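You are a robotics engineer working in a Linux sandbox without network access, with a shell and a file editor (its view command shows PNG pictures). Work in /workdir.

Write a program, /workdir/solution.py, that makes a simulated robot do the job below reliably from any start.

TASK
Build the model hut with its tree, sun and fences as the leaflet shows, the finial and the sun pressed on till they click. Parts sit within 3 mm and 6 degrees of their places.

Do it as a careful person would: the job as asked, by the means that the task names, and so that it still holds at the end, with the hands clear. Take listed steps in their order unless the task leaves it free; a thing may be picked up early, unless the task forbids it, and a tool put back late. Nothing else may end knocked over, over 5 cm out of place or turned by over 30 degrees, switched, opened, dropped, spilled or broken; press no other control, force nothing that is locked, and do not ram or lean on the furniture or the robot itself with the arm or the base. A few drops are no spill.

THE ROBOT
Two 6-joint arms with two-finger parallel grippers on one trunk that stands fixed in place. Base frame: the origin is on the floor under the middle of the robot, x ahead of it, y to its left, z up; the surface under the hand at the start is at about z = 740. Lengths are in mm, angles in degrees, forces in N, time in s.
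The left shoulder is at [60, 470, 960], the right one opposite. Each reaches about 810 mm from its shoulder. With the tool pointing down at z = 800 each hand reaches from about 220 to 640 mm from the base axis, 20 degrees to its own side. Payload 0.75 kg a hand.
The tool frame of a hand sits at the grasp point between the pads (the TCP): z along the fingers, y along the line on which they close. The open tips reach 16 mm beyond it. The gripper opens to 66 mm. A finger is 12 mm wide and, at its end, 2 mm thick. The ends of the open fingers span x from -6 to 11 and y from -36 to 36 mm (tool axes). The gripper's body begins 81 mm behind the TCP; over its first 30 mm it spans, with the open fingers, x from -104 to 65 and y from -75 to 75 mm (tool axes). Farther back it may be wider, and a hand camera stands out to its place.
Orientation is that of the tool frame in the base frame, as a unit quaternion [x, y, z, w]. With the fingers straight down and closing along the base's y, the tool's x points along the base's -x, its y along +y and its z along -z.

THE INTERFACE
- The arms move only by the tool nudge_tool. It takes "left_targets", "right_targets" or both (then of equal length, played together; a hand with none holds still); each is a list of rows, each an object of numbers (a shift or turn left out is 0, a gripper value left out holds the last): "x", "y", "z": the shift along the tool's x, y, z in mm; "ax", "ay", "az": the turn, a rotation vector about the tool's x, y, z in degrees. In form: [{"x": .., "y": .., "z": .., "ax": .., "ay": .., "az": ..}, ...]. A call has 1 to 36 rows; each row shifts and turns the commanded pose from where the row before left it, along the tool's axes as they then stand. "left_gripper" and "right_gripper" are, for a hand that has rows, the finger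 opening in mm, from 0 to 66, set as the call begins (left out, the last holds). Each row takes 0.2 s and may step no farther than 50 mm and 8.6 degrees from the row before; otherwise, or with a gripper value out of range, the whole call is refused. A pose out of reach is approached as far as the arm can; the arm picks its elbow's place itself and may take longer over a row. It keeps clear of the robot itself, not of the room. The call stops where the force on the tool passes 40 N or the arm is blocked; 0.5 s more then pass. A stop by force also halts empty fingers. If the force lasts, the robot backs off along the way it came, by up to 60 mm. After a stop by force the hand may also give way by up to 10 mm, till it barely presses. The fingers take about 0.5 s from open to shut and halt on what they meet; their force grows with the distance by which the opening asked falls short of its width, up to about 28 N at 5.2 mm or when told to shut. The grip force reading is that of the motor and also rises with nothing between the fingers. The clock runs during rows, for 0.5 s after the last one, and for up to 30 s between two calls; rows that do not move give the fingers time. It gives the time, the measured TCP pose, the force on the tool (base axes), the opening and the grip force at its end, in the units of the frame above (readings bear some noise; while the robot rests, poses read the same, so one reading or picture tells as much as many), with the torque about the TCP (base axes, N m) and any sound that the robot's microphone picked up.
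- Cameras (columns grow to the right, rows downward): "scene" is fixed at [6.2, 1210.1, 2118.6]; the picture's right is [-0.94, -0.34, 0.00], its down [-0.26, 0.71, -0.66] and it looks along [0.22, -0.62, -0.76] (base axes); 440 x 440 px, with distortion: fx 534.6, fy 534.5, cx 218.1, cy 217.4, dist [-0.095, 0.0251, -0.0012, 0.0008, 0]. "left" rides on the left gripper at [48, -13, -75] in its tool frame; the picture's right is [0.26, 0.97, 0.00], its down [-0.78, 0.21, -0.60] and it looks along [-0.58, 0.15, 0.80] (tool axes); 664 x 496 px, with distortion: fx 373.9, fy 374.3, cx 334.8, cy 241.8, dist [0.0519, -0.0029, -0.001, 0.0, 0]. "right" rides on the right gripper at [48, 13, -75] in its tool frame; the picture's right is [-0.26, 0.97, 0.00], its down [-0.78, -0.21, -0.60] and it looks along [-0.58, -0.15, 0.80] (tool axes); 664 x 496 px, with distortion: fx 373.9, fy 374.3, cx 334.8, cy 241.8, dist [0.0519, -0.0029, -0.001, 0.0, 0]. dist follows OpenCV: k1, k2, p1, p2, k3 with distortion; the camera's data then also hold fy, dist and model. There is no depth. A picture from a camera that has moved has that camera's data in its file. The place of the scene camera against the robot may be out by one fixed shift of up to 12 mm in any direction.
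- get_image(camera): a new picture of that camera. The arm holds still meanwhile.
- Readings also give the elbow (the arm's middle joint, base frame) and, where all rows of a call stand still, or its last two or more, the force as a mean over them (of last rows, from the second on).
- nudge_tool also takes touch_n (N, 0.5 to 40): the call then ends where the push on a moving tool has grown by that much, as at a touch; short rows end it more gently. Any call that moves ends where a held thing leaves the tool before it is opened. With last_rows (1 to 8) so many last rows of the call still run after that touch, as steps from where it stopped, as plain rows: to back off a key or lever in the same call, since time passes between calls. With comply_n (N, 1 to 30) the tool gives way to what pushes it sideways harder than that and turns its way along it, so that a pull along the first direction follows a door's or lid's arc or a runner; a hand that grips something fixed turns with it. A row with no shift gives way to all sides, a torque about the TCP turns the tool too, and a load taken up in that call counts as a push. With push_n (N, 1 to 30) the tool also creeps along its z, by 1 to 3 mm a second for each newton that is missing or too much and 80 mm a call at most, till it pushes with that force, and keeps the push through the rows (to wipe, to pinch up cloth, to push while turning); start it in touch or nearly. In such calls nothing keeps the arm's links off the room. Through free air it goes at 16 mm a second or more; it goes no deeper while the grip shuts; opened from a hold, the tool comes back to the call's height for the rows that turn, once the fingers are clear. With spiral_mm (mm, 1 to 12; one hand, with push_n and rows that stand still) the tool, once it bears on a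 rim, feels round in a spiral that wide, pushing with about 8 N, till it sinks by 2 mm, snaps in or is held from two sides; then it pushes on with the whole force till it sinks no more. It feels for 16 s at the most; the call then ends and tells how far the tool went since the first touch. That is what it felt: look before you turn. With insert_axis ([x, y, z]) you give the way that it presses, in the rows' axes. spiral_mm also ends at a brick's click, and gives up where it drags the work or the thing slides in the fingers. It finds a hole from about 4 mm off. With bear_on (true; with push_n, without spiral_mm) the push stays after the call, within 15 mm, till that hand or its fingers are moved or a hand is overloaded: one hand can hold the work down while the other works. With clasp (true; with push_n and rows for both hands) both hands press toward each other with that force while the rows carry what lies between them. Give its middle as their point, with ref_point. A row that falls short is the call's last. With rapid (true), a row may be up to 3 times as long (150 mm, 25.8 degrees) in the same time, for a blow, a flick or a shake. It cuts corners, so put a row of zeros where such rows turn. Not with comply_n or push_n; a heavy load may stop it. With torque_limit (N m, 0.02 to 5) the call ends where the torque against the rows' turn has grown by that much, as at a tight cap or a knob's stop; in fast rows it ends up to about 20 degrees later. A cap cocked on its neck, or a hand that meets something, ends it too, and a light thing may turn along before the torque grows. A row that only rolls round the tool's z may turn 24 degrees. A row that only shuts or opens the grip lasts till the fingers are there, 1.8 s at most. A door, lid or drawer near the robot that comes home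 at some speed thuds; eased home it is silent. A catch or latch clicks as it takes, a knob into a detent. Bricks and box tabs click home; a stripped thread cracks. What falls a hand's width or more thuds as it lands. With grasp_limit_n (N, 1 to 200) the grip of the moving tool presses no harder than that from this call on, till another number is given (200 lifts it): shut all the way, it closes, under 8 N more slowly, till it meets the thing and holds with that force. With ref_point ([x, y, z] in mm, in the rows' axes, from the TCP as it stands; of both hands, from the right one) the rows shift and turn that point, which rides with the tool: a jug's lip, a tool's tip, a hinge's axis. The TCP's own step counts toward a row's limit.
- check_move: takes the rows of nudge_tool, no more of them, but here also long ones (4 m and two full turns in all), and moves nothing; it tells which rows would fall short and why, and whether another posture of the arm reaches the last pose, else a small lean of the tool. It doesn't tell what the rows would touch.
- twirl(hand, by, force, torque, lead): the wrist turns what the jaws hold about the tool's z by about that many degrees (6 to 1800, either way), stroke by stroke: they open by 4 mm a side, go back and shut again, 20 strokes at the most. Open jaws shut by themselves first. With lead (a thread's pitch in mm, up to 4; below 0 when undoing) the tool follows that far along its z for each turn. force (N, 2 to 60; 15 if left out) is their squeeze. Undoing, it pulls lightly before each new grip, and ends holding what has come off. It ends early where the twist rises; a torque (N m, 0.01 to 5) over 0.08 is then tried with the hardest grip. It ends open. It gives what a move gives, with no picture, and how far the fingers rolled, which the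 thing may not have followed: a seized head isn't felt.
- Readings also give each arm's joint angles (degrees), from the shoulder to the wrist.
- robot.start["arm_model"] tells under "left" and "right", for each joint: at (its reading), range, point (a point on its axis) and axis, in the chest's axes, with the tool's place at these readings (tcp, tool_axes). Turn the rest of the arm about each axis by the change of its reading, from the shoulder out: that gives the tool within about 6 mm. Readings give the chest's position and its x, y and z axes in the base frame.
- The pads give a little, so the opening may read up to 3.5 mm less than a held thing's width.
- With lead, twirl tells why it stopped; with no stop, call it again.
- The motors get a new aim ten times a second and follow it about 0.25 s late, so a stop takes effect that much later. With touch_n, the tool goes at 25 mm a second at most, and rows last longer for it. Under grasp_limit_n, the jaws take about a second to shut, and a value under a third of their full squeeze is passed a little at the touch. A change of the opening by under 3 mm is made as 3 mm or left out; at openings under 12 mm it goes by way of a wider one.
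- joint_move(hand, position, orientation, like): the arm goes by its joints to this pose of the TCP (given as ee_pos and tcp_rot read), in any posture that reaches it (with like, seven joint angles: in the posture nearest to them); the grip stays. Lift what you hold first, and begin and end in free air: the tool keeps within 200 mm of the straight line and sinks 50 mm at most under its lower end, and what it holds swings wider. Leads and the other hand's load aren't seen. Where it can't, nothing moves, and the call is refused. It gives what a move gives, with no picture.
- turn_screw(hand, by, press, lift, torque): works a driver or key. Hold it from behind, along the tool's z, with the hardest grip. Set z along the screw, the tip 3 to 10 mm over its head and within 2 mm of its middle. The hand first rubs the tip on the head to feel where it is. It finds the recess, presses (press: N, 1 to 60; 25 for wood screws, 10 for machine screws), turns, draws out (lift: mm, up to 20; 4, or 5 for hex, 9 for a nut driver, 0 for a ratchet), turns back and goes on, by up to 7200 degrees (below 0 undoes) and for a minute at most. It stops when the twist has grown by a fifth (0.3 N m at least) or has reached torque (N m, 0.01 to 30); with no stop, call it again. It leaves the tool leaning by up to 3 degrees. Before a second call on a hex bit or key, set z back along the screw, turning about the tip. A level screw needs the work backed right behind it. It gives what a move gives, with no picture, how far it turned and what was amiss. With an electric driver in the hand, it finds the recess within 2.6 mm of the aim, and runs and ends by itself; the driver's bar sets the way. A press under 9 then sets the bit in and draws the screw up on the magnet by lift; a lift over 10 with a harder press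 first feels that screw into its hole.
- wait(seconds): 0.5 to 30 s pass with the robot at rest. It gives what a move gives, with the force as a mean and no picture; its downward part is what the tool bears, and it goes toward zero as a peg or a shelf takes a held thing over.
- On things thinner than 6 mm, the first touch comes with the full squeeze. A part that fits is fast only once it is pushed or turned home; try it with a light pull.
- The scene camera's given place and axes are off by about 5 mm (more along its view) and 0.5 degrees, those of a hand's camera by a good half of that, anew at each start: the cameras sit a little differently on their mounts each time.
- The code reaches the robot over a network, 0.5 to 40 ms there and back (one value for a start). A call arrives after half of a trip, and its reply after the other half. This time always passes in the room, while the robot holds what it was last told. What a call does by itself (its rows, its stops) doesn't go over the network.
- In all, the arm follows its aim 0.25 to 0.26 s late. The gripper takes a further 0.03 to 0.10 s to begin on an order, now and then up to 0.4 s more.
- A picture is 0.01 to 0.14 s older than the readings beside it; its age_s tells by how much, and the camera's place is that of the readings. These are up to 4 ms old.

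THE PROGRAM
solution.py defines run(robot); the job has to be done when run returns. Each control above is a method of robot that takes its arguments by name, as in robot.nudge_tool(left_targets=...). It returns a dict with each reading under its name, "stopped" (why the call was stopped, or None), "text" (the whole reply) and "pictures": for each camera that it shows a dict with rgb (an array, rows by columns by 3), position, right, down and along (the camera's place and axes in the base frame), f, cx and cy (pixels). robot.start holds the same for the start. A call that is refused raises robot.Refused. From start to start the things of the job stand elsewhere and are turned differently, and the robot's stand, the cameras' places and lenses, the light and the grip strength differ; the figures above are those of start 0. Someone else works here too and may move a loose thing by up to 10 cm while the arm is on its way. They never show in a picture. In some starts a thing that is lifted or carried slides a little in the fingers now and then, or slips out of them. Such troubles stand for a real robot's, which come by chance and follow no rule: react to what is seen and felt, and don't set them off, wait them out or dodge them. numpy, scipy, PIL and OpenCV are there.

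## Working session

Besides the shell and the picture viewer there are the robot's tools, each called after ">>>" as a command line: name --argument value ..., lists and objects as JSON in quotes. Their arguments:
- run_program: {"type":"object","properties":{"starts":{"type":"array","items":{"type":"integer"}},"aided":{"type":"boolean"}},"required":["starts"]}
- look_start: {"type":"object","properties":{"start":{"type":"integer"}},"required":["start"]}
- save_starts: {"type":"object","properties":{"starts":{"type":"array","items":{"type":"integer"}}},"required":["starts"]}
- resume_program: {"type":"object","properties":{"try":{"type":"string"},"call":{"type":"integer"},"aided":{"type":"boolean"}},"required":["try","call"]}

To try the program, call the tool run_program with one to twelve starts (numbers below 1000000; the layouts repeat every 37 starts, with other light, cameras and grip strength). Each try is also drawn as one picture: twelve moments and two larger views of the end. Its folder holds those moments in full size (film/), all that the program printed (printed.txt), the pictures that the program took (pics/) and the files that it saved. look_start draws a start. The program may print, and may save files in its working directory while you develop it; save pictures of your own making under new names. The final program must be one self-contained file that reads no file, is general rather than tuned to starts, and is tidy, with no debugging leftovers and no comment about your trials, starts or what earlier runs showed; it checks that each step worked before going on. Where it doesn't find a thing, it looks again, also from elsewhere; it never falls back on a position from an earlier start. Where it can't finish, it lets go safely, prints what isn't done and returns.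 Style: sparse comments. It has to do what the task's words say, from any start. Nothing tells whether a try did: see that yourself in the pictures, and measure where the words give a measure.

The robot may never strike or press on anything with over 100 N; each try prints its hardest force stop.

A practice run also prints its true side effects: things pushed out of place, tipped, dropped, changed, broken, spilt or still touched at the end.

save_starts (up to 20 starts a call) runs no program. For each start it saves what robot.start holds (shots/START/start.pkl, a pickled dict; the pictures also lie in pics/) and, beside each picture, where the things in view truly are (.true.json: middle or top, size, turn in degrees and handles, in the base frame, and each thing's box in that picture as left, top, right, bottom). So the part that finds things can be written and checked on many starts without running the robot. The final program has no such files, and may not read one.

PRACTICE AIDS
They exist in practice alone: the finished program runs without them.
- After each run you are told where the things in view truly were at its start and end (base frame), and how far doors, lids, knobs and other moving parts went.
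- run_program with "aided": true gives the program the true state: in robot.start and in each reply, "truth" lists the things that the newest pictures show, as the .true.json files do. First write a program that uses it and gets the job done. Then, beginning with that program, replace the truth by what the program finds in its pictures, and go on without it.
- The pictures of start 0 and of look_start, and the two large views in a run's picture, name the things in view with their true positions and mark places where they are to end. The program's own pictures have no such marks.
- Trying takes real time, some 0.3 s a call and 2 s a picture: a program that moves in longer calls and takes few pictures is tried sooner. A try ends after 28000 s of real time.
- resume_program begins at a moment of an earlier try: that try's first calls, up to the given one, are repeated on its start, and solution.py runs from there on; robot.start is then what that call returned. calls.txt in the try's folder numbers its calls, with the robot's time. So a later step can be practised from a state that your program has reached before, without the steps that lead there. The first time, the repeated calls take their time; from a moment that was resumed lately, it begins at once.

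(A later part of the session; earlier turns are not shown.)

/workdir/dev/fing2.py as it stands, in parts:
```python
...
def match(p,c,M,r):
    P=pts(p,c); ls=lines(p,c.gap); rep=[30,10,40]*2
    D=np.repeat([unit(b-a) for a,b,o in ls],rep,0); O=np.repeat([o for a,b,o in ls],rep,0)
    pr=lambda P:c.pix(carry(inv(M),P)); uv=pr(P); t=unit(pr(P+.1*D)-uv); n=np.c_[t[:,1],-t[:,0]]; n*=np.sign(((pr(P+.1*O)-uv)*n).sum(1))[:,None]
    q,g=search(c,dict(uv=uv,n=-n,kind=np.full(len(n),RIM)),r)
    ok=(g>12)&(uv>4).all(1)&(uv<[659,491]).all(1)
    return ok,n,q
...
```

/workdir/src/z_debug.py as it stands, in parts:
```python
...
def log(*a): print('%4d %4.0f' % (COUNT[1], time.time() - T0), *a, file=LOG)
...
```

```bash
cd /workdir; awk '$1>=228 && $1<=246' runs/039_start46/log.txt | grep '   pic' | cut -c1-200; cat dev/v.py | head -40; python dev/v.py 039_start46 66/67 400 1 2 fit
```

```text
 228  439    pic 65 l law:21 tra:98 pw:96
 233  456    pic 66 r law:16 tra:7 pw:8 pos:16 pos:11 pos:41 pos:16 pw:37
 233  456    pic 67 l law:100 tra:100 pw:94 pos:69 pos:97 pos:90 pw:100
 233  457    pic 66 r law:42 tra:11 pw:62 pos:94 pos:4 pos:96 pos:39 pw:42
 233  457    pic 67 l law:99 tra:100 pw:53 pos:41 pos:99 pos:22 pw:97
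 233  460    pic 66 r law:45 tra:11 pw:76 pos:94 pos:5 pos:95 pos:34 pw:43
 233  460    pic 67 l law:99 tra:100 pw:22 pos:40 pos:99 pos:18 pw:97
 243  474    pic 68 r law:19 tra:4 pw:46 pos:91 pos:4 pos:96 pos:26 pw:32
 243  475    pic 69 l law:100 tra:100 pw:82 pos:59 pos:100 pos:8 pw:100
 243  475    pic 68 r law:36 tra:8 pw:82 pos:95 pos:8 pos:40 pos:36 pw:31
 243  476    pic 69 l law:100 tra:100 pw:19 pos:13 pos:100 pos:11 pw:97
 243  477    pic 68 r law:29 tra:6 pw:79 pos:97 pos:8 pos:93 pos:30 pw:38
 243  478    pic 69 l law:100 tra:100 pw:17 pos:13 pos:100 pos:6 pw:97
 246  486    pic 70 r law:21 tra:8 pw:33 pos:93 pos:6 pos:96 pos:30 pw:49
 246  486    pic 71 l law:100 tra:100 pw:80 pos:70 pos:100 pos:9 pw:100
 246  486    pic 70 r law:28 tra:8 pw:65 pos:95 pos:10 pos:98 pos:34 pw:66
 246  487    pic 71 l law:100 tra:100 pw:20 pos:75 pos:99 pos:8 pw:100
 246  488    pic 70 r law:30 tra:8 pw:78 pos:94 pos:10 pos:98 pos:37 pw:56
 246  488    pic 71 l law:100 tra:100 pw:19 pos:81 pos:99 pos:9 pw:100
# usage: v.py run n[:u,v],... half scale cols [raw]
from lib import *
run,items=sys.argv[1],sys.argv[2].split('/'); half=int(sys.argv[3]); sc=float(sys.argv[4]); cols=int(sys.argv[5]); mode=sys.argv[6] if len(sys.argv)>6 else 'fit'
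ims=[]
for it in items:
    n,*c=it.split(':'); w,p=load(run,int(n),mode!='prior'); u,v=map(int,c[0].split(',')) if c else (332,300)
    for m in (('raw','fit') if mode=='both' else (mode,)):
        im=overlay(w,p,[] if m=='raw' else None,sc)
        if half: im=im[max(0,int((v-half)*sc)):int((v+half)*sc),max(0,int((u-half)*sc)):int((u+half)*sc)]
        im=im.copy(); cv2.putText(im,n,(4,18),0,.6,(0,0,255),2); ims.append(im)
mont(ims,cols,'v/a.png')
```

View /workdir/v/a.png

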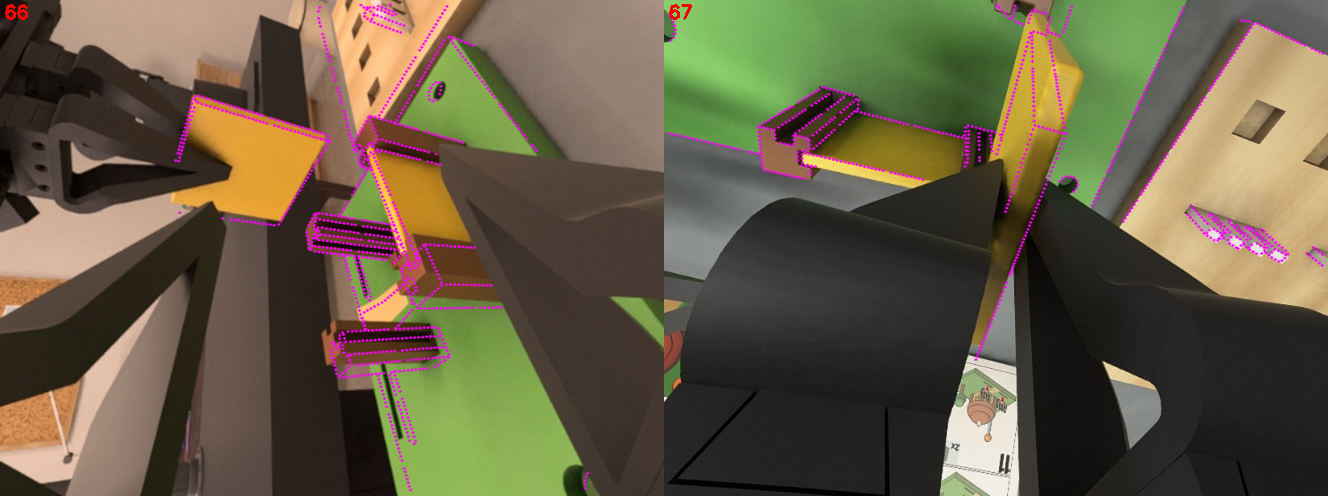

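```bash
cd /workdir; python dev/v.py 039_start46 66/67 400 1 2 prior; sed -n 1,330p src/d_vision.py
```

```text
# ---------------------------------------------------------------- pictures

# Hue from and to, saturation from and to, brightness from and to (the table being 1).
COLOURS = {'lawn': [(75, 113, 0.28, 1, 0.15, 9)],
           'leaf': [(110, 160, 0.22, 1, 0.15, 9)],
           'green': [(70, 165, 0.15, 1, 0.08, 9)],
           'red': [(-12, 19, 0.22, 1, 0.4, 9)],
           'brown': [(8, 29, 0.27, 0.9, 0.17, 1.6)],
           'olive': [(0, 68, 0.25, 0.9, 0.15, 1.3)],
           'orange': [(14, 34, 0.52, 1, 0.7, 9), (8, 32, 0.72, 1, 0.2, 9)],
           'wood': [(26, 60, 0.24, 0.58, 0.6, 9)],
           'yellow': [(34, 66, 0.53, 1, 0.3, 9), (49, 66, 0.33, 1, 1.3, 9)],
           'blue': [(170, 222, 0.11, 0.7, 0.3, 9)],
           'white': [(-60, 300, 0, 0.17, 1.15, 9)],
           'pale': [(-60, 300, 0, 0.24, 0.6, 9)],
           'cream': [(15, 75, 0.07, 0.33, 0.8, 9), (-60, 300, 0, 0.1, 1.3, 9)],
           'ivory': [(10, 80, 0.05, 0.5, 0.35, 9)],
           'black': [(-60, 300, 0, 0.4, 0, 0.62)]}
# Shade and the lawn's glow shift the colour of a part.
TINTED = {'brown': 'olive', 'white': 'pale', 'cream': 'ivory', 'leaf': 'green'}


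class Picture:
    def __init__(self, arm, data):
        self.arm, self.rgb, self.gap = arm, data['rgb'], arm.gap
        self.q = solve(arm.shoulder, camera_pose(data) @ inv(arm.mount))
        self.smooth = cv2.GaussianBlur(self.rgb.astype(np.float32), (0, 0), 0.6)
        self.focal = np.array([data['f'], data.get('fy', data['f'])])
        self.centre = np.array([data['cx'], data['cy']])
        self.distortion = np.array(data.get('dist', [0] * 5), float)
        self.size = np.array(self.rgb.shape[1::-1])
        self.hsv, self.masks = None, {}

    def pose(self):
        return self.arm.pose(self.q) @ self.arm.eye()

    def pixels(self, P):
        z = np.maximum(P[:, 2], 1)
        x, y = P[:, 0] / z, P[:, 1] / z
        r2 = np.minimum(x * x + y * y, 2.5)
        k1, k2, p1, p2, _ = self.distortion
        k = 1 + r2 * (k1 + k2 * r2)
        return np.c_[x * k + 2 * p1 * x * y + p2 * (r2 + 2 * x * x),
                     y * k + p1 * (r2 + 2 * y * y) + 2 * p2 * x * y] * self.focal + self.centre

    def project(self, P):
        return self.pixels(carry(inv(self.pose()), P))

    def inside(self, uv, margin=4):
        return ((uv > margin) & (uv < self.size - 1 - margin)).all(1)

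    def ground(self, uv, z):
        K = np.array([[self.focal[0], 0, self.centre[0]], [0, self.focal[1], self.centre[1]], [0, 0, 1]])
        flat = cv2.undistortPoints(np.asarray(uv, float).reshape(-1, 1, 2), K, self.distortion).reshape(-1, 2)
        T = self.pose()
        rays = level(flat, 1) @ T[:3, :3].T
        return T[:3, 3] + rays * ((z - T[2, 3]) / np.minimum(rays[:, 2], -1e-3))[:, None]

    def table_colour(self):
        uv = np.mgrid[4:self.size[0]:8, 4:self.size[1]:8].reshape(2, -1).T
        P, rgb = self.ground(uv, TABLE), self.smooth[uv[:, 1], uv[:, 0]]
        top = rgb.max(1)
        on_table = (P[:, 0] > 320) & (P[:, 0] < 950) & (np.abs(P[:, 1]) < 680)
        return rgb[on_table & (top > 72) & (top < 225) & (np.ptp(rgb, axis=1) < 0.2 * top)]

    def mask(self, colour):
        if self.hsv is None:
            table = self.table_colour()
            grey = np.median(table[:, 1]) if len(table) > 150 else 130
            self.hsv = cv2.cvtColor(cv2.GaussianBlur(self.smooth, (0, 0), 0.6)
                                    / self.arm.balance / np.float32(np.clip(grey, 100, 190)), cv2.COLOR_RGB2HSV)
            self.hsv[..., 0] = (self.hsv[..., 0] + 60) % 360 - 60
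        if colour not in self.masks:
            boxes = np.array(COLOURS[colour], float)
            self.masks[colour] = np.max([cv2.inRange(self.hsv, box[::2].copy(), box[1::2].copy()) for box in boxes], 0) // 255
            if colour == 'cream':  # It differs from the trays only by being paler than what is round it.
                saturation = self.hsv[..., 1]
                around = cv2.medianBlur(np.uint8(255 * np.where(self.hsv[..., 0] < 22, 0, saturation).clip(0, 1)), 101) / 255
                self.masks[colour] &= saturation < np.maximum(around - 0.04, 0.22)
        return self.masks[colour]

    def outlines(self, shape, T):
        """The convex outline of each block of a shape, in pixels."""
        T = inv(self.pose()) @ T
        blocks = [carry(T, P) for P in shape.corners]
        return [cv2.convexHull(self.pixels(P[P[:, 2] > 10]).astype(np.float32))[:, 0] for P in blocks if (P[:, 2] > 10).sum() > 2]

    def fingers(self):
        eye = inv(self.arm.eye())
        return [(FINGERS[side], eye @ frame((0, side * self.gap / 2, 0))) for side in (-1, 1)]

    def profiles(self, image, uv, normal, offsets):
        along = np.c_[-normal[:, 1], normal[:, 0]]
        return sum(cv2.remap(image, ((uv + k * along)[:, None] + offsets[None, :, None] * normal[:, None]).astype(np.float32),
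                             None, cv2.INTER_CUBIC, borderMode=cv2.BORDER_REPLICATE) for k in (-1, 0, 1)) / 3

    def sharp_edges(self, marks, reach):
        """For each mark, how far along its normal the nearest strong edge lies (nan for none)."""
        offsets = np.arange(-reach - 1, reach + 1.01, 0.5)
        colour = self.profiles(self.smooth, marks.uv, marks.normal, offsets)
        change = colour[:, 2:] - colour[:, :-2]
        strength = np.where((marks.kind == RIM)[:, None] & (change.sum(2) > 0), 0, norm(change))
        offsets, middle = offsets[1:-1], strength[:, 1:-1]
        peak = (middle >= strength[:, :-2]) & (middle > strength[:, 2:]) & (middle > 5)
        score = np.where(peak, middle ** 0.7 * np.exp(-0.5 * (offsets[1:-1] / (0.7 * reach)) ** 2), 0)
        k, i = score.argmax(1) + 1, np.arange(len(score))
        a, b, c = strength[i, k - 1], strength[i, k], strength[i, k + 1]
        return np.where(score.max(1) > 0, offsets[k] + 0.25 * (a - c) / np.minimum(a - 2 * b + c, -1e-6), np.nan)

    def colour_edges(self, marks, colour, reach):
        """The same for the place where the colour ends, which can be told from much farther off."""
        offsets = np.arange(-int(reach) - 3.5, int(reach) + 4)
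        total = np.cumsum(self.profiles(self.mask(colour).astype(np.float32), marks.uv, marks.normal, offsets), 1)
        drop = (2 * total[:, 3:-3] - total[:, :-6] - total[:, 6:]) / 3
        offsets = offsets[3:-3] + 0.5
        score = np.where(drop > 0.55, drop * np.exp(-0.5 * (offsets / (0.8 * reach)) ** 2), 0)
        return np.where((score.max(1) > 0) & marks.outline & marks.painted, offsets[score.argmax(1)], np.nan)

    def colour_shift(self, marks, colour, reach):
        """The same by the one shift of all marks that best puts the colour inside them."""
        used = marks.outline & marks.painted
        if used.sum() < 8:
            return np.full(marks.count, np.nan)
        uv, normal = (v[used][::1 + used.sum() // 120] for v in (marks.uv, marks.normal))
        depth = np.clip(0.07 * np.sqrt(np.abs(np.linalg.eigvalsh(np.cov(uv.T))[0])), 1.5, 7)
        soft = cv2.GaussianBlur(self.mask(colour).astype(np.float32), (0, 0), depth * 0.7)
        steps = np.linspace(-reach, reach, 2 * int(reach / max(2, depth / 2)) + 1)
        shifts = np.array(list(itertools.product(steps, steps)))
        inner, outer = (cv2.remap(soft, ((uv + k * normal)[None] + shifts[:, None]).astype(np.float32), None, cv2.INTER_LINEAR,
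                                  borderMode=cv2.BORDER_REPLICATE) for k in (-depth, depth))
        score = (inner - outer).mean(1) * np.exp(-0.3 * (norm(shifts) / reach) ** 2)
        return marks.normal @ shifts[score.argmax()] if score.max() > 0.1 else np.full(marks.count, np.nan)


class Marks:
    """Points along the edges of a shape that a picture should show; T takes the shape into the camera's frame."""

    def __init__(self, picture, shape, T, screens, floor=-np.inf, spacing=4):
        E = shape.edges
        to_eye = unit(inv(T)[:3, 3] - E[:, :3])
        f1, f2 = (to_eye * E[:, 6:9]).sum(1), (to_eye * E[:, 9:12]).sum(1)
        outline = ((f1 > 0) != (f2 > 0)) & (E[:, 12] != RIM)
        shown = np.where(E[:, 12] == RIM, f1 > 0.15, outline | ((E[:, 12] == CREASE) & (f1 > 0)))
        e = np.flatnonzero(shown & (E[:, :3] @ T[2, :3] + T[2, 3] > 15) & (E[:, 3:6] @ T[2, :3] + T[2, 3] > 15))
        length = np.minimum(norm(picture.pixels(carry(T, E[e, :3])) - picture.pixels(carry(T, E[e, 3:6]))), 600) + 1e-9
        total = np.r_[0, np.cumsum(length)]
        at = np.arange(spacing / 2, total[-1], spacing)
        k = np.searchsorted(total, at) - 1
        share, e, length = (at - total[k]) / length[k], e[k], length[k]
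        local = E[e, :3] + share[:, None] * (E[e, 3:6] - E[e, :3])
        both = E[e, 6:9] + E[e, 9:12]
        grazing = unit(np.cross(E[e, 3:6] - E[e, :3], inv(T)[:3, 3] - local))
        outward = np.where(outline[e, None], grazing * np.sign((grazing * both).sum(1, keepdims=True)), unit(both))
        rounding = shape.bevel * (E[e, 12:13] == CREASE)
        local = local + rounding * (outward - 2 * both / np.maximum((both * both).sum(1, keepdims=True), 0.5))
        P = carry(T, local)
        uv = picture.pixels(P)
        keep = picture.inside(uv) & (local[:, 2] > floor) & ((length < 12) | (np.minimum(share, 1 - share) * length > 1.5))
        for screen, S in screens:
            if keep.any():
                back = inv(S)
                keep[keep] = ~screen.hides(back[:3, 3], carry(back, P[keep]))
        e, P, self.local, self.uv = e[keep], P[keep], local[keep], uv[keep]
        self.scale = picture.focal[0] / P[:, 2]
        self.kind, self.outline, self.painted = E[e, 12], outline[e], E[e, 13] > 0
        self.blur = np.where(self.outline | (self.kind == RIM), 0.08, 0.1 + 0.45 * shape.bevel) * self.scale
        gradient = np.stack([(picture.pixels(P + 0.01 * T[:3, k]) - self.uv) / 0.01 for k in range(3)], 2)
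        along = unit(np.einsum('nij,nj->ni', gradient, E[e, 3:6] - E[e, :3]))
        normal = np.c_[along[:, 1], -along[:, 0]]
        outward = np.where((self.kind == RIM)[:, None], E[e, 9:12], E[e, 6:9] + E[e, 9:12])
        self.normal = normal * np.where(np.einsum('ni,nij,nj->n', normal, gradient, outward) < 0, -1, 1)[:, None]
        pull = np.einsum('ni,nij->nj', self.normal, gradient)
        self.rows = np.c_[pull, np.cross(self.local, pull) * DEG]
        self.count = len(e)
        self.alone = np.ones(len(e), bool)

    def support(self, picture, colour):
        """How well the picture bears the marks out, from 0 to 1."""
        hit = np.abs(picture.sharp_edges(self, 3)) < np.maximum(1, 0.25 * self.scale + self.blur)
        inner, outer = ((self.uv + k * self.normal).round().astype(int).T[::-1] for k in (-2.5, 2.5))
        weight = np.where(self.outline | (self.kind == RIM), 1, 0.3) * np.where(self.alone, 1, 0.2)
        weight = weight * np.where(picture.mask('black')[tuple(outer)] & self.outline, 0.4, 1)
        paint = picture.mask(TINTED.get(colour, colour))[tuple(inner)][self.outline & self.painted]
        return np.average(hit, weights=weight) * (min(1, 0.3 + 1.4 * paint.mean()) if len(paint) > 8 else 1)


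def single_out(all_marks):
    """Flags the marks that have another edge so near that the two could be mixed up."""
    uv, normal, outline = (np.concatenate([getattr(m, name) for m in all_marks]) for name in ('uv', 'normal', 'outline'))
    owner = np.concatenate([np.full(m.count, k) for k, m in enumerate(all_marks)])
    pairs = cKDTree(uv).query_pairs(3.6, output_type='ndarray')
    i, j = np.r_[pairs, pairs[:, ::-1]].T
    beside = np.abs(((uv[j] - uv[i]) * normal[i]).sum(1)) > 0.9
    alone = np.ones(len(uv), bool)
    alone[i[(owner[i] != owner[j]) | (beside & (outline[j] | ~outline[i]))]] = False
    for k, marks in enumerate(all_marks):
        marks.alone = alone[owner == k]


# ---------------------------------------------------------------- the world

FLAT = np.array([1, 1, 0, 0, 0, 1.0])
MODEL_ERROR = np.diag(np.r_[[0.1] * 3, [0.06] * 3] ** 2)


class Body:
    def __init__(self, kind, at=None, parent=None, T=None):
        self.kind, self.shape, self.at, self.parent, self.T = kind, kind.shape, at, parent, T
        self.sure = False

    def pose(self):
        return self.T if self.parent is None else self.parent.pose() @ self.T

    def middle(self):
        return carry(self.pose(), self.shape.middle)

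    def misfit(self, T):
        """How far the body is from a pose, as a share of the 3 mm and 6 degrees that are allowed."""
        off = inv(T) @ self.pose()
        turned_by = min(norm(rotvec((off @ spin)[:3, :3])) for spin in self.kind.spins) if self.kind.turns else angle(off[:3, 2], UP)
        return max(norm(carry(off, self.shape.middle) - self.shape.middle) / 3, turned_by / 6)

    def jacobian(self, size):
        J = np.zeros((6, size)) if self.parent is None else self.parent.jacobian(size)
        if self.at:
            J[:, self.at] += adjoint(self.pose())
        return J


class World:
    """A Kalman filter over the errors of both arms and the poses of all things, fed with edges from pictures."""

    def __init__(self, robot):
        n = len(ARM_SIGMA)
        self.arms = [Arm(side, robot, slice(k * n, (k + 1) * n)) for k, side in enumerate(('left', 'right'))]
        self.arms[0].other, self.arms[1].other = self.arms[1], self.arms[0]
        kinds = [LAWN, TRAY, TRAY] + [entry[0] for entry in PACKING]
        self.bodies = [Body(kind, slice(2 * n + 6 * k, 2 * n + 6 * k + 6)) for k, kind in enumerate(kinds)]
        self.lawn, self.parts = self.bodies[0], self.bodies[3:]
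        self.trays = {'left': self.bodies[1], 'right': self.bodies[2]}
        self.size = 2 * n + 6 * len(kinds)
        self.cov = np.diag(np.r_[ARM_SIGMA, ARM_SIGMA, np.zeros(6 * len(kinds))] ** 2)
        self.boards, self.leaflet, self.filled = self.bodies[:3], None, {}

    def known(self):
        return [b for b in self.bodies if b.T is not None]

    def loose(self):
        return [part for part in self.parts if part not in self.filled.values()]

    def carriers(self, seat):
        return [self.filled.get(SEATS[k]) for k in seat.on]

    def stack(self, seat):
        """The filled seats that lie one over another at a seat's place, from the bottom up."""
        return [other for other in SEATS if other in self.filled and norm((other.T - seat.T)[:2, 3]) < 1]

    def neighbours(self, seat):
        return [part for other, part in self.filled.items() if other is not seat and norm((other.T - seat.T)[:2, 3]) < 95]

    def seat_pose(self, seat):
        """Where a seat is, going by the tops of the parts that carry it."""
        lawn = self.lawn.pose()
        if not seat.on:
            return lawn @ seat.T
        planned, found = [], []
        for k, carrier in zip(seat.on, self.carriers(seat)):
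            top = (0, 0, carrier.shape.points[:, 2].max())
            planned.append(carry(SEATS[k].T, top))
            found.append(carry(inv(lawn) @ carrier.pose(), top))
        shift = np.mean(found, 0) - np.mean(planned, 0)
        yaw = wrap(heading(found[1] - found[0]) - heading(planned[1] - planned[0])) if len(seat.on) == 2 else 0
        return lawn @ frame(shift) @ seat.T @ turn(rz(yaw))

    def homes(self, part):
        """The free pockets and seats that could hold a part, each with the board that it belongs to."""
        homes = [(self.trays[tray].pose() @ frame(at, rz(yaw)), self.trays[tray])
                 for kind, tray, at, yaw in PACKING if kind is part.kind and at[2]]
        homes += [(self.seat_pose(seat), self.lawn) for seat in SEATS if seat.kind is part.kind and all(self.carriers(seat))]
        twins = [b for b in self.parts if b.sure and b is not part and b.kind is part.kind]
        return [(T, board) for T, board in homes if not any(b.misfit(T) < 2 for b in twins)]

    def put(self, body, T, sigma, parent=None, axes=None):
        """Sets a body's pose afresh; sigma is about its own axes, or about those of the frame axes."""
        body.parent, body.T = parent, T if parent is None else inv(parent.pose()) @ T
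        self.cov[body.at, :] = self.cov[:, body.at] = 0
        self.loosen(body, sigma, axes)

    def loosen(self, body, sigma, axes=None, along=()):
        """Allows for an unknown shift of a body, which takes the bodies in along with it."""
        A, axes = np.zeros((self.size, 6)), body.pose() if axes is None else axes
        for b in (body, *along):
            A[b.at] = adjoint(inv(b.pose()) @ axes) * sigma
        self.cov += A @ A.T

    def respin(self, body, spin):
        """Turns a body's axes by a spin that leaves its looks the same."""
        body.T = body.T @ spin
        A = np.eye(self.size)
        A[body.at, body.at] = adjoint(inv(spin))
        self.cov = A @ self.cov @ A.T

    def spread(self, body, other=None):
        """Standard deviations of a body's pose in its own axes, against another body or arm."""
        J = body.jacobian(self.size) - (0 if other is None else other.jacobian(self.size))
        J = adjoint(inv(body.pose())) @ J
        return np.sqrt(np.maximum(np.diag(J @ self.cov @ J.T), 0))

    def save(self):
        return [a.par.copy() for a in self.arms], [(b.parent, b.T) for b in self.bodies], self.cov.copy()

    def restore(self, saved, shift=None):
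        for arm, par in zip(self.arms, saved[0]):
            arm.par = par + (0 if shift is None else shift[arm.at])
        for body, (parent, T) in zip(self.bodies, saved[1]):
            body.parent, body.T = parent, T if shift is None or T is None else T @ twist(shift[body.at])
        self.cov = saved[2].copy()

    def drift(self, arm, q):
        keep = math.exp(-norm(q - arm.seen_from) / 30)
        at = slice(arm.at.start + DRIFT.start, arm.at.start + DRIFT.stop)
        self.cov[at, :] *= keep
        self.cov[:, at] *= keep
        self.cov[at, at] += np.diag((1 - keep ** 2) * ARM_SIGMA[DRIFT] ** 2)
        arm.par[DRIFT] *= keep
        arm.seen_from = q

    def screens(self, picture, bodies):
        back = inv(picture.pose())
        shapes = [(b.shape, b.pose()) for b in self.known() if b.sure or b in self.boards or b in bodies]
```

View /workdir/v/a.png

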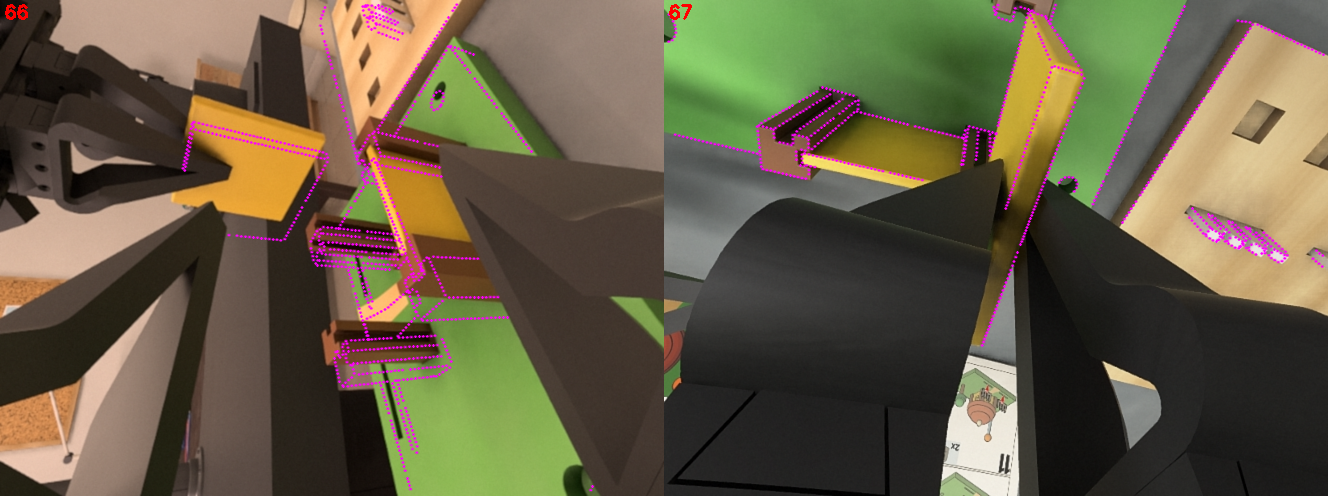

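```bash
cd /workdir; sed -n 330,430p src/d_vision.py; grep -E 'pic [0-9]+ r ' runs/039_start46/log.txt | head -40 | cut -c1-140
```

```text
        shapes = [(b.shape, b.pose()) for b in self.known() if b.sure or b in self.boards or b in bodies]
        return [(shape, back @ T) for shape, T in shapes + picture.arm.other.shapes()] + picture.fingers()

    def marks(self, picture, body, screens):
        T = inv(picture.pose()) @ body.pose()
        direction = unit(carry(T, body.shape.middle))
        half = math.asin(min(1, body.shape.radius / norm(carry(T, body.shape.middle)))) / DEG
        near = []
        for shape, S in screens:
            middle = carry(S, shape.middle)
            if norm(middle) < shape.radius or angle(middle, direction) < half + math.asin(shape.radius / norm(middle)) / DEG:
                near.append((shape, S))
        sunk = -body.T[2, 3] if body.parent in self.boards else 0
        return Marks(picture, body.shape, T, near if body.at else [], sunk + 3 if sunk > 5 else -np.inf)

    def sightings(self, picture, bodies):
        arm = picture.arm
        camera = arm.jacobian(self.size, picture.q)
        camera[:, arm.at.start + MOUNT.start:arm.at.start + MOUNT.stop] = adjoint(picture.pose())
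        screens = self.screens(picture, bodies)
        found = [(body, self.marks(picture, body, screens)) for body in bodies]
        found = [(body, marks) for body, marks in found if marks.count >= 10]
        if found:
            single_out([marks for _, marks in found])
        return [(body, marks, adjoint(inv(body.pose())) @ (body.jacobian(self.size) - camera)) for body, marks in found]

    def align(self, picture, bodies):
        saved, shift, gain = self.save(), np.zeros(self.size), np.eye(self.size)
        doubt = {}
        for body, marks, J in self.sightings(picture, bodies):
            doubt[body] = 3 * np.percentile(np.sqrt(np.abs((marks.rows @ (J @ self.cov @ J.T) * marks.rows).sum(1))), 80)
        widest = max(doubt.values(), default=0)
        for limit in (70, 20, 13, 9, 6, 4, 3, 2, 2):
            if not doubt or (widest < 9 if limit == 70 else limit > max(4, widest / 2)):
                continue
            terms = []
            for body, marks, J in self.sightings(picture, doubt):
                reach = max(2, min(limit, math.ceil(doubt[body])))
                if reach <= 4:
                    offset = np.where(marks.alone, picture.sharp_edges(marks, reach), np.nan)
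                elif limit == 70:
                    offset, reach = picture.colour_shift(marks, body.shape.colour, reach), max(5, reach / 2)
                else:
                    offset = picture.colour_edges(marks, body.shape.colour, reach)
                found = np.isfinite(offset)
                terms.append((marks.rows[found], offset[found] + marks.rows[found] @ (J @ shift), J, reach, marks.blur[found]))
            for scale in (1, 0.5, 0.25, 0.25):
                H, g = np.zeros((self.size, self.size)), np.zeros(self.size)
                for rows, offset, J, reach, blur in terms:
                    miss = (offset - rows @ (J @ shift)) / np.hypot(scale * reach, blur)
                    weight = 1 / (1 + miss ** 2) / (max(0.6, reach / 2.5) ** 2 + 4 * blur ** 2)
                    h = rows.T @ (rows * weight[:, None])
                    soften = np.linalg.inv(np.eye(6) + h @ MODEL_ERROR)
                    H += J.T @ soften @ h @ J
                    g += J.T @ soften @ rows.T @ (weight * offset)
                gain = np.eye(self.size) + saved[2] @ H
                shift = np.linalg.solve(gain, saved[2] @ g)
            self.restore(saved, shift)
        cov = np.linalg.solve(gain, saved[2])
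        self.cov = (cov + cov.T) / 2
        return {body: marks.support(picture, body.shape.colour) for body, marks, _ in self.sightings(picture, doubt)}

    def update(self, picture, bodies):
        """Fits the bodies to the picture, leaving out those that it does not bear out; gives each one's support."""
        self.drift(picture.arm, picture.q)
        self.drift(picture.arm.other, picture.arm.other.q)
        saved, bodies, support = self.save(), [b for b in bodies if b.T is not None], {}
        while bodies:
            result = self.align(picture, bodies)
            support.update(result)
            good = [b for b in result if result[b] >= b.kind.seen]
            if len(good) == len(result):
                break
            self.restore(saved)
            bodies = good
        return support

    def see_fingers(self, picture):
        arm = picture.arm
        now, arm.q = arm.q, picture.q
        fingers = [Body(Kind('finger', FINGERS[side], 1), None, arm, frame((0, side * picture.gap / 2, 0))) for side in (-1, 1)]
        saved = self.save()
        good = min(self.align(picture, fingers).values(), default=0) > 0.85
        if not good:
            self.restore(saved)
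        arm.q = now
        return good

    def attempt(self, picture, body, T, sigma):
        """Tries a guess at a body's pose against a picture; gives the support and the state that goes with it."""
        saved = self.save()
        self.put(body, T, sigma)
        support = self.align(picture, [body]).get(body, 0)
        result = self.save()
        self.restore(saved)
        return support, result

    def plan_view(self, pictures, z, colours):
        """Votes of the pictures over a 4 mm grid at height z: the sum of the weights of the colours seen there."""
        grid = np.mgrid[150:800:4, -800:800:4]
        P, votes, count = level(grid.reshape(2, -1).T, z), 0, 1e-3
  24   45    pic 7 r law:83
  24   45    pic 8 r law:96
  24   45    pic 9 r law:54
  24   45    pic 8 r 
  24   45    pic 9 r 
  24   45    pic 10 r 
  24   45    pic 11 r 
  24   47    pic 8 r tra:6
  24   47    pic 9 r tra:90
  24   47    pic 10 r tra:77
  24   47    pic 11 r tra:89
  68  156    pic 22 r law:14 tra:18 pos:22
  68  156    pic 22 r law:14 tra:15 pos:20
  68  157    pic 22 r law:13 tra:33 pos:20
  81  173    pic 24 r law:15 tra:14 pos:11
  81  173    pic 24 r law:14 tra:14 pos:23
  81  173    pic 24 r law:15 tra:15 pos:25
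 101  221    pic 31 r law:29 tra:6 pos:51 pos:29
 101  222    pic 31 r law:28 tra:6 pos:68 pos:28
 115  240    pic 33 r law:9 tra:2 pos:66 pos:19
 115  240    pic 33 r law:32 tra:10 pos:77 pos:17
 128  262    pic 37 r law:26 tra:3 pos:44 pos:29
 128  263    pic 37 r law:30 tra:6 pos:80 pos:43
 128  263    pic 37 r law:30 tra:5 pos:88 pos:42
 137  276    pic 39 r law:24 tra:9 pos:60 pos:35
 137  277    pic 39 r law:23 tra:4 pos:77 pos:42
 151  304    pic 43 r law:26 tra:8 tra:89 pos:22 pos:43 pos:64
 151  305    pic 43 r law:28 tra:6 tra:90 pos:46 pos:44 pos:65
 151  307    pic 43 r law:28 tra:9 tra:90 pos:54 pos:42 pos:65
 161  321    pic 45 r law:25 tra:12 tra:87 pos:32 pos:40 pos:55
 161  322    pic 45 r law:29 tra:10 tra:84 pos:34 pos:39 pos:53
 161  322    pic 45 r law:31 tra:4 tra:81 pos:70 pos:54 pos:36
 180  358    pic 52 r law:11 tra:4 pw:23 pos:85 pos:42 pos:58 pos:64
 180  359    pic 52 r law:13 tra:9 pw:90 pos:81 pos:52 pos:52 pos:52
 180  360    pic 52 r law:12 tra:8 pw:93 pos:82 pos:52 pos:19 pos:44
 190  373    pic 54 r law:9 tra:2 pw:93 pos:88 pos:51 pos:55 pos:54
 190  375    pic 54 r law:9 tra:3 pw:95 pos:86 pos:43 pos:51 pos:49
 190  376    pic 54 r law:9 tra:3 pw:95 pos:86 pos:43 pos:51 pos:49
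 193  382    pic 56 r law:12 tra:2 pw:95 pos:87 pos:53 pos:62 pos:53
 193  383    pic 56 r law:12 tra:2 pw:95 pos:87 pos:55 pos:50 pos:51
```

```bash
cd /workdir; head -60 runs/039_start46/log.txt | cut -c1-150; python dev/v.py 039_start46 7/8/9/10/11/22 0 0.75 3 fit
```

```text
   0    0 SURVEY 1 pic 1
  13   22    pic 1 l 
  13   22    pic 2 l 
  13   22    pic 3 l 
  13   25    pic 1 l law:100
  13   25    pic 2 l law:100
  13   25    pic 3 l law:100
  13   25    pic 2 l 
  13   25    pic 3 l 
  13   25    pic 4 l 
  13   25    pic 5 l 
  13   25    pic 6 l 
  13   27    pic 2 l tra:100
  13   27    pic 3 l tra:100
  13   27    pic 4 l tra:94
  13   27    pic 5 l tra:90
  13   27    pic 6 l tra:90
  24   45    pic 7 r law:83
  24   45    pic 8 r law:96
  24   45    pic 9 r law:54
  24   45    pic 8 r 
  24   45    pic 9 r 
  24   45    pic 10 r 
  24   45    pic 11 r 
  24   47    pic 8 r tra:6
  24   47    pic 9 r tra:90
  24   47    pic 10 r tra:77
  24   47    pic 11 r tra:89
  27   73    pic 12 l tra:90
  29   81    pic 13 l tra:93
  31   85    pic 14 l tra:87
  31   93 EXAMINE sun True [404. 528. 755.] [402.7 523.6 757.8] yaw 0 tilt 0.0 pic 14
  31   98 SLIDE [452.4  74.9 766. ] yaw -87 tilt 0.0 to [322.4  84.9 766. ] yaw -87 tilt 0.0
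  33  105    pic 15 l law:100 tra:14
  36  107    pic 16 l law:99 tra:16
  38  109     lower True [-0.95  0.64 -1.25] [1.7, -1.8, 3.4]
  39  110     lower True [-2.31 -1.36  0.01] [-11.7, 6.8, 3.8]
  40  111     lower True [-2.26 -2.63  1.02] [-11.7, 6.1, 3.2]
  43  114     lead [-0.55 -0.27  0.23 -0.11  0.01  0.98] err [-0.04  2.34 -2.17] F None [10.9, -7.4, -8.7] 63.7
  44  115     lead [-0.58 -0.28 -0.06 -0.4   0.3   1.58] err [ 1.44  2.64 -1.59] F None [11.0, -6.3, -10.5] 64.3
  45  116     lead [-0.78 -0.4  -0.07 -0.45  0.27  2.09] err [-1.27  0.39 -1.14] F None [11.3, -6.1, -11.0] 64.3
  46  116     lead [-0.71 -0.53  0.01 -0.5   0.03  2.64] err [-3.09 -0.58 -1.11] F None [9.6, -8.0, -11.2] 64.3
  51  121    pic 17 l law:100 tra:5
  53  124    pic 18 l law:100 tra:57
  55  130    pic 19 l law:100 tra:100 tra:18
  55  130  slid [321.6  83.8 766. ] yaw -84 tilt 0.0
  55  130    CHECKPOINT seat0 call 55
  55  130 TAKE post left cost 1.3 lean 0 [ 0.  0. 50.] 20 36 36 from [301.9 313.5 748. ] yaw 1 tilt 0.0 to [374. 154. 754.] pic 20
  57  135    pic 20 l law:100 tra:100 pos:85
  62  139  closed 19.2 26.5 [-0.86  0.   -0.39  0.   -0.13 -0.  ]
  64  142    pic 21 l law:100 tra:100 pos:89
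  64  142  held 19.2 [-1.05  0.02 -1.15 -0.08 -0.46  0.4 ]
  68  156    pic 22 r law:14 tra:18 pos:22
  68  156    pic 23 l law:100 tra:12 pos:96
  68  156    pic 22 r law:14 tra:15 pos:20
  68  156    pic 23 l law:100 tra:12 pos:98
  68  157    pic 22 r law:13 tra:33 pos:20
  68  157    pic 23 l law:100 tra:12 pos:77
  68  157  sight 0.59 hold [ -1.     0.06 -55.87] rel [ 1.87  2.35 33.07  7.05 -6.34 -0.06] seat [0. 0. 0.] pic 23
  69  159     at [ 0.68  1.14 18.04  6.72 -6.78  0.13] err [-0.97 -0.51 -1.39] F [0.7, -0.7, 3.3]
```

View /workdir/v/a.png

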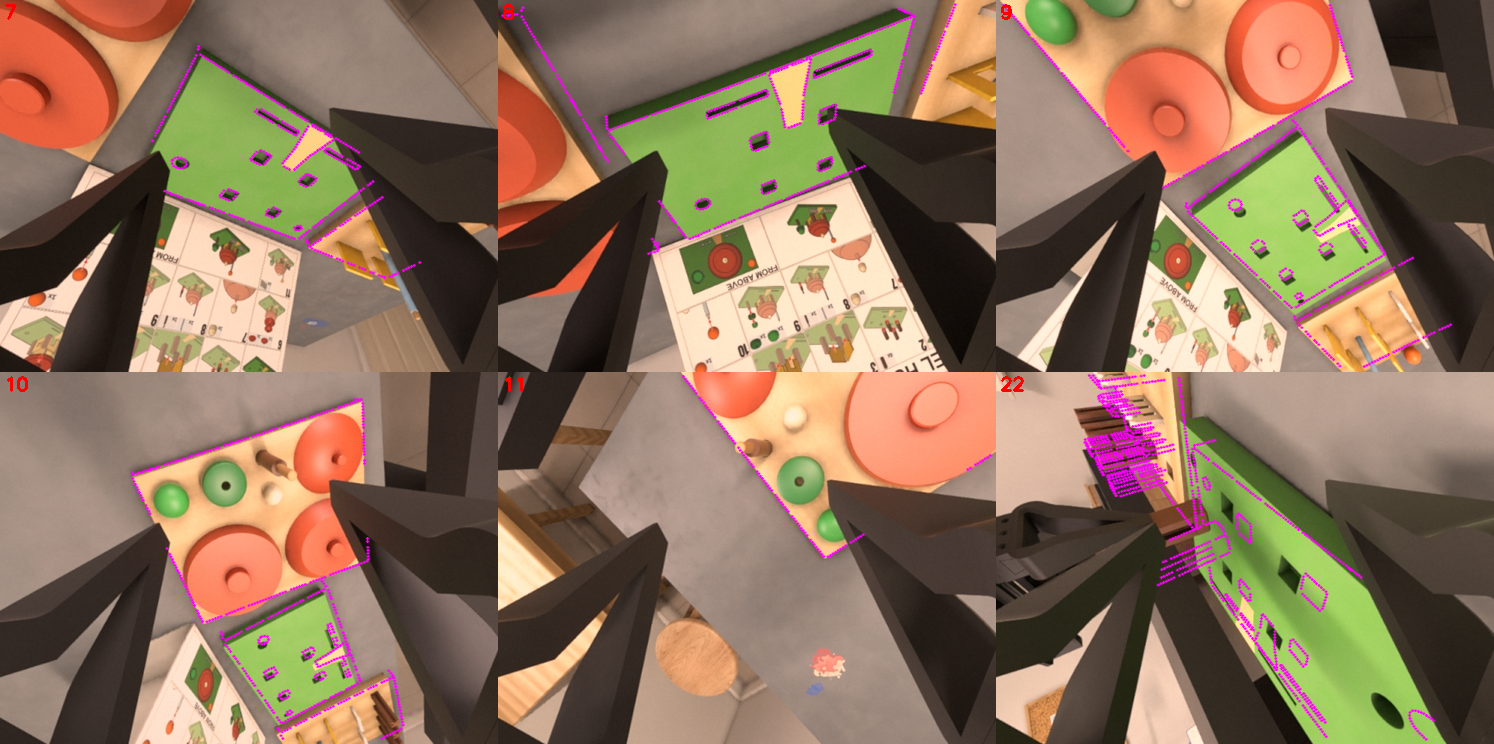

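```bash
cd /workdir; sed -n 430,474p src/d_vision.py; cat > dev/lawsup.py <<'E'
import re,glob,sys,numpy as np
for run in sorted(glob.glob('/workdir/runs/03[0679]_*/log.txt')):
    best={}; first=[]
    for l in open(run):
        m=re.match(r'\s*(\d+)\s+\d+\s+pic (\d+) ([lr]) law:(\d+)',l)
        if m:
            k=(int(m[2]),m[3]); best[k]=max(best.get(k,0),int(m[4]))
            if int(m[1])<30 and k[0]<12 and len(first)<9: first.append(m[3]+m[4])
    out=''
    for s in 'lr':
        v=np.array([b for k,b in best.items() if k[1]==s]); out+=' %s n%3d <72:%2d <50:%2d med %3d |'%(s,len(v),(v<72).sum(),(v<50).sum(),np.median(v))
    print(run.split('/')[-2],out,' '.join(first))
E
python dev/lawsup.py
```

```text
        P, votes, count = level(grid.reshape(2, -1).T, z), 0, 1e-3
        for picture in pictures:
            uv = picture.project(P).round().astype(int)
            inside = picture.inside(uv, 0)
            u, v = uv[inside].T
            vote, seen = np.zeros((2, len(P)))
            seen[inside] = 1 - picture.mask('black')[v, u]
            vote[inside] = sum(weight * picture.mask(colour)[v, u].astype(float) for colour, weight in colours.items()) - 1
            votes, count = votes + vote * seen, count + seen
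        return (votes / count).reshape(grid.shape[1:]).astype(np.float32), grid

    def best_place(self, pictures, box, z, colours, yaws, side, open_behind=False):
        """Where the box holds the most votes and has the fewest round it."""
        votes, grid = self.plan_view(pictures, z, colours)
        patch = np.mgrid[-248:249:4, -248:249:4].transpose(1, 2, 0)
        best = (-np.inf,)
        for yaw in yaws:
            local = patch @ rz(yaw)[:2, :2]
            outside = np.maximum(box[:2] - local, local - box[2:]).max(2)
            border = (outside < 24) & ((local[..., 0] < box[2]) | (not open_behind))
            template = np.where(outside < 0, 1, np.where(border, -1, 0)).astype(np.float32)
            score = cv2.filter2D(votes, -1, template, borderType=cv2.BORDER_CONSTANT) - 1e4 * (grid[1] * side < 0)
            at = np.unravel_index(score.argmax(), score.shape)
            best = max(best, (score[at], grid[0][at], grid[1][at], yaw))
        return frame((best[1], best[2], z), rz(best[3]))

    def find_board(self, board, pictures):
        if board is self.lawn:
            search = TABLE + 26, {'lawn': 2}, range(0, 180, 5), 0
        else:
            colours = {'wood': 2, 'yellow': 1.2, 'red': 1.2, 'leaf': 1.2, 'brown': 0.6}
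            search = TABLE + 18, colours, range(-30, 31, 3), pictures[0].arm.sign
        half = board.shape.points.max(0)[:2]
        place = self.best_place(pictures, np.r_[-half, half], *search)
        guesses = [place, place @ turn(rz(180))] if board is self.lawn else [place]
        doubt = 8 + 3 * self.spread(Body(board.kind, None, pictures[0].arm, EYE))[3:].max()
        results = [self.attempt(picture, board, T, FLAT * (doubt, doubt, 0, 0, 0, 4)) for T in guesses for picture in pictures
                   if picture.inside(picture.project(T[None, :3, 3]), 20).all() and (board.T is None or T[:3, 0] @ board.T[:3, 0] > 0)]
        support, state = max(results, key=lambda r: r[0], default=(0, None))
        if support >= board.kind.seen:
            self.restore(state)

    def find_leaflet(self, pictures):
        front_strip = np.array([0, -216, 24, 216])
        self.leaflet = LEAFLET, self.best_place(pictures, front_strip, TABLE, {'white': 2}, range(-20, 21, 2), 0, True)
030_start22  l n109 <72: 6 <50: 3 med  98 | r n 46 <72: 0 <50: 0 med  96 | l100 l100 l99 r98 r96 r100
030_start23  l n 88 <72: 2 <50: 2 med  99 | r n 55 <72: 1 <50: 1 med  99 | l100 l100 l100 r99 r100 r100
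030_start24  l n 95 <72: 4 <50: 4 med  99 | r n 56 <72: 1 <50: 1 med  98 | l99 l99 l99 r99 r99 r99
030_start25  l n116 <72:10 <50: 6 med  99 | r n 62 <72: 0 <50: 0 med  98 | l99 l99 l100 r99 r99 r100
030_start26  l n 86 <72: 4 <50: 2 med  98 | r n 67 <72: 9 <50: 4 med  98 | l99 l99 l99 r100 r98 r100
030_start27  l n103 <72: 2 <50: 0 med  97 | r n 54 <72: 3 <50: 3 med  98 | l100 l99 l100 r98 r98 r100
030_start28  l n104 <72: 5 <50: 4 med  98 | r n 43 <72: 0 <50: 0 med  98 | l99 l89 l99 r100 r98 r100
030_start30  l n110 <72: 6 <50: 3 med  96 | r n 84 <72: 1 <50: 0 med  99 | l100 l100 l99 r99 r99 r100
036_start113  l n103 <72: 6 <50: 2 med  97 | r n 80 <72: 2 <50: 1 med  98 | l99 l99 l99 r99 r99 r99
036_start116  l n110 <72: 3 <50: 3 med  98 | r n 53 <72: 0 <50: 0 med  98 | l95 l99 l100 r100 r99 r99
037_start112  l n119 <72:10 <50: 3 med  98 | r n 70 <72: 0 <50: 0 med  99 | l100 l98 l99 r100 r100 r100
037_start200  l n107 <72: 1 <50: 0 med  97 | r n 69 <72: 2 <50: 0 med  99 | l100 l98 l100 r95 r99 r100
037_start201  l n102 <72:15 <50: 6 med  98 | r n 68 <72: 3 <50: 0 med  97 | l99 l99 l100 r99 r98 r100
037_start21  l n111 <72: 5 <50: 3 med  97 | r n 76 <72: 5 <50: 0 med  98 | l100 l100 l100 r100 r97 r100
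037_start44  l n 93 <72: 6 <50: 3 med  98 | r n 63 <72: 0 <50: 0 med  98 | l100 l94 l100 r92 r97 r99
037_start58  l n105 <72: 4 <50: 2 med  98 | r n 67 <72: 2 <50: 0 med  98 | l100 l99 l100 r100 r99 r100
037_start69  l n 88 <72:15 <50: 9 med  97 | r n 60 <72: 0 <50: 0 med  99 | l99 l100 l98 r100 r100 r99
037_start7  l n104 <72: 9 <50: 4 med  98 | r n 71 <72: 2 <50: 2 med  99 | l100 l94 l100 r98 r98 r100
039_start45  l n106 <72: 6 <50: 2 med  96 | r n121 <72: 8 <50: 6 med  96 | l100 l100 l100 r100 r100 r99
039_start46  l n145 <72:78 <50:73 med  47 | r n111 <72:86 <50:64 med  43 | l100 l100 l100 r83 r96 r54
039_start47  l n109 <72: 6 <50: 2 med  97 | r n 62 <72: 1 <50: 1 med  98 | l99 l100 l99 r34 r100 r100
039_start48  l n135 <72: 9 <50: 6 med  98 | r n 91 <72: 8 <50: 2 med  97 | l99 l99 l100 r99 r99 r100
039_start49  l n 86 <72:12 <50: 3 med  97 | r n 67 <72: 0 <50: 0 med  99 | l100 l100 l100 r100 r100 r100
039_start50  l n112 <72:17 <50:10 med  97 | r n 62 <72: 2 <50: 0 med  98 | l99 l99 l96 r100 r99 r100
039_start51  l n106 <72: 3 <50: 1 med  98 | r n 83 <72: 8 <50: 3 med  98 | l100 l99 l100 r100 r99 r100
039_start54  l n105 <72: 6 <50: 4 med  98 | r n 61 <72: 1 <50: 0 med  98 | l100 l100 l98 r98 r100 r100
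039_start55  l n 98 <72: 6 <50: 2 med  99 | r n 58 <72: 0 <50: 0 med  98 | l100 l100 l99 r100 r99 r100
039_start57  l n124 <72: 5 <50: 2 med  98 | r n 55 <72: 1 <50: 1 med  97 | l100 l100 l99 r96 r100 r100
039_start66  l n127 <72:17 <50:10 med  97 | r n177 <72: 1 <50: 1 med  95 | l100 l99 l100 r99 r99 r100
039_start71  l n105 <72: 6 <50: 3 med  98 | r n 47 <72: 2 <50: 0 med  96 | l100 l100 l99 r89 r100 r100
```

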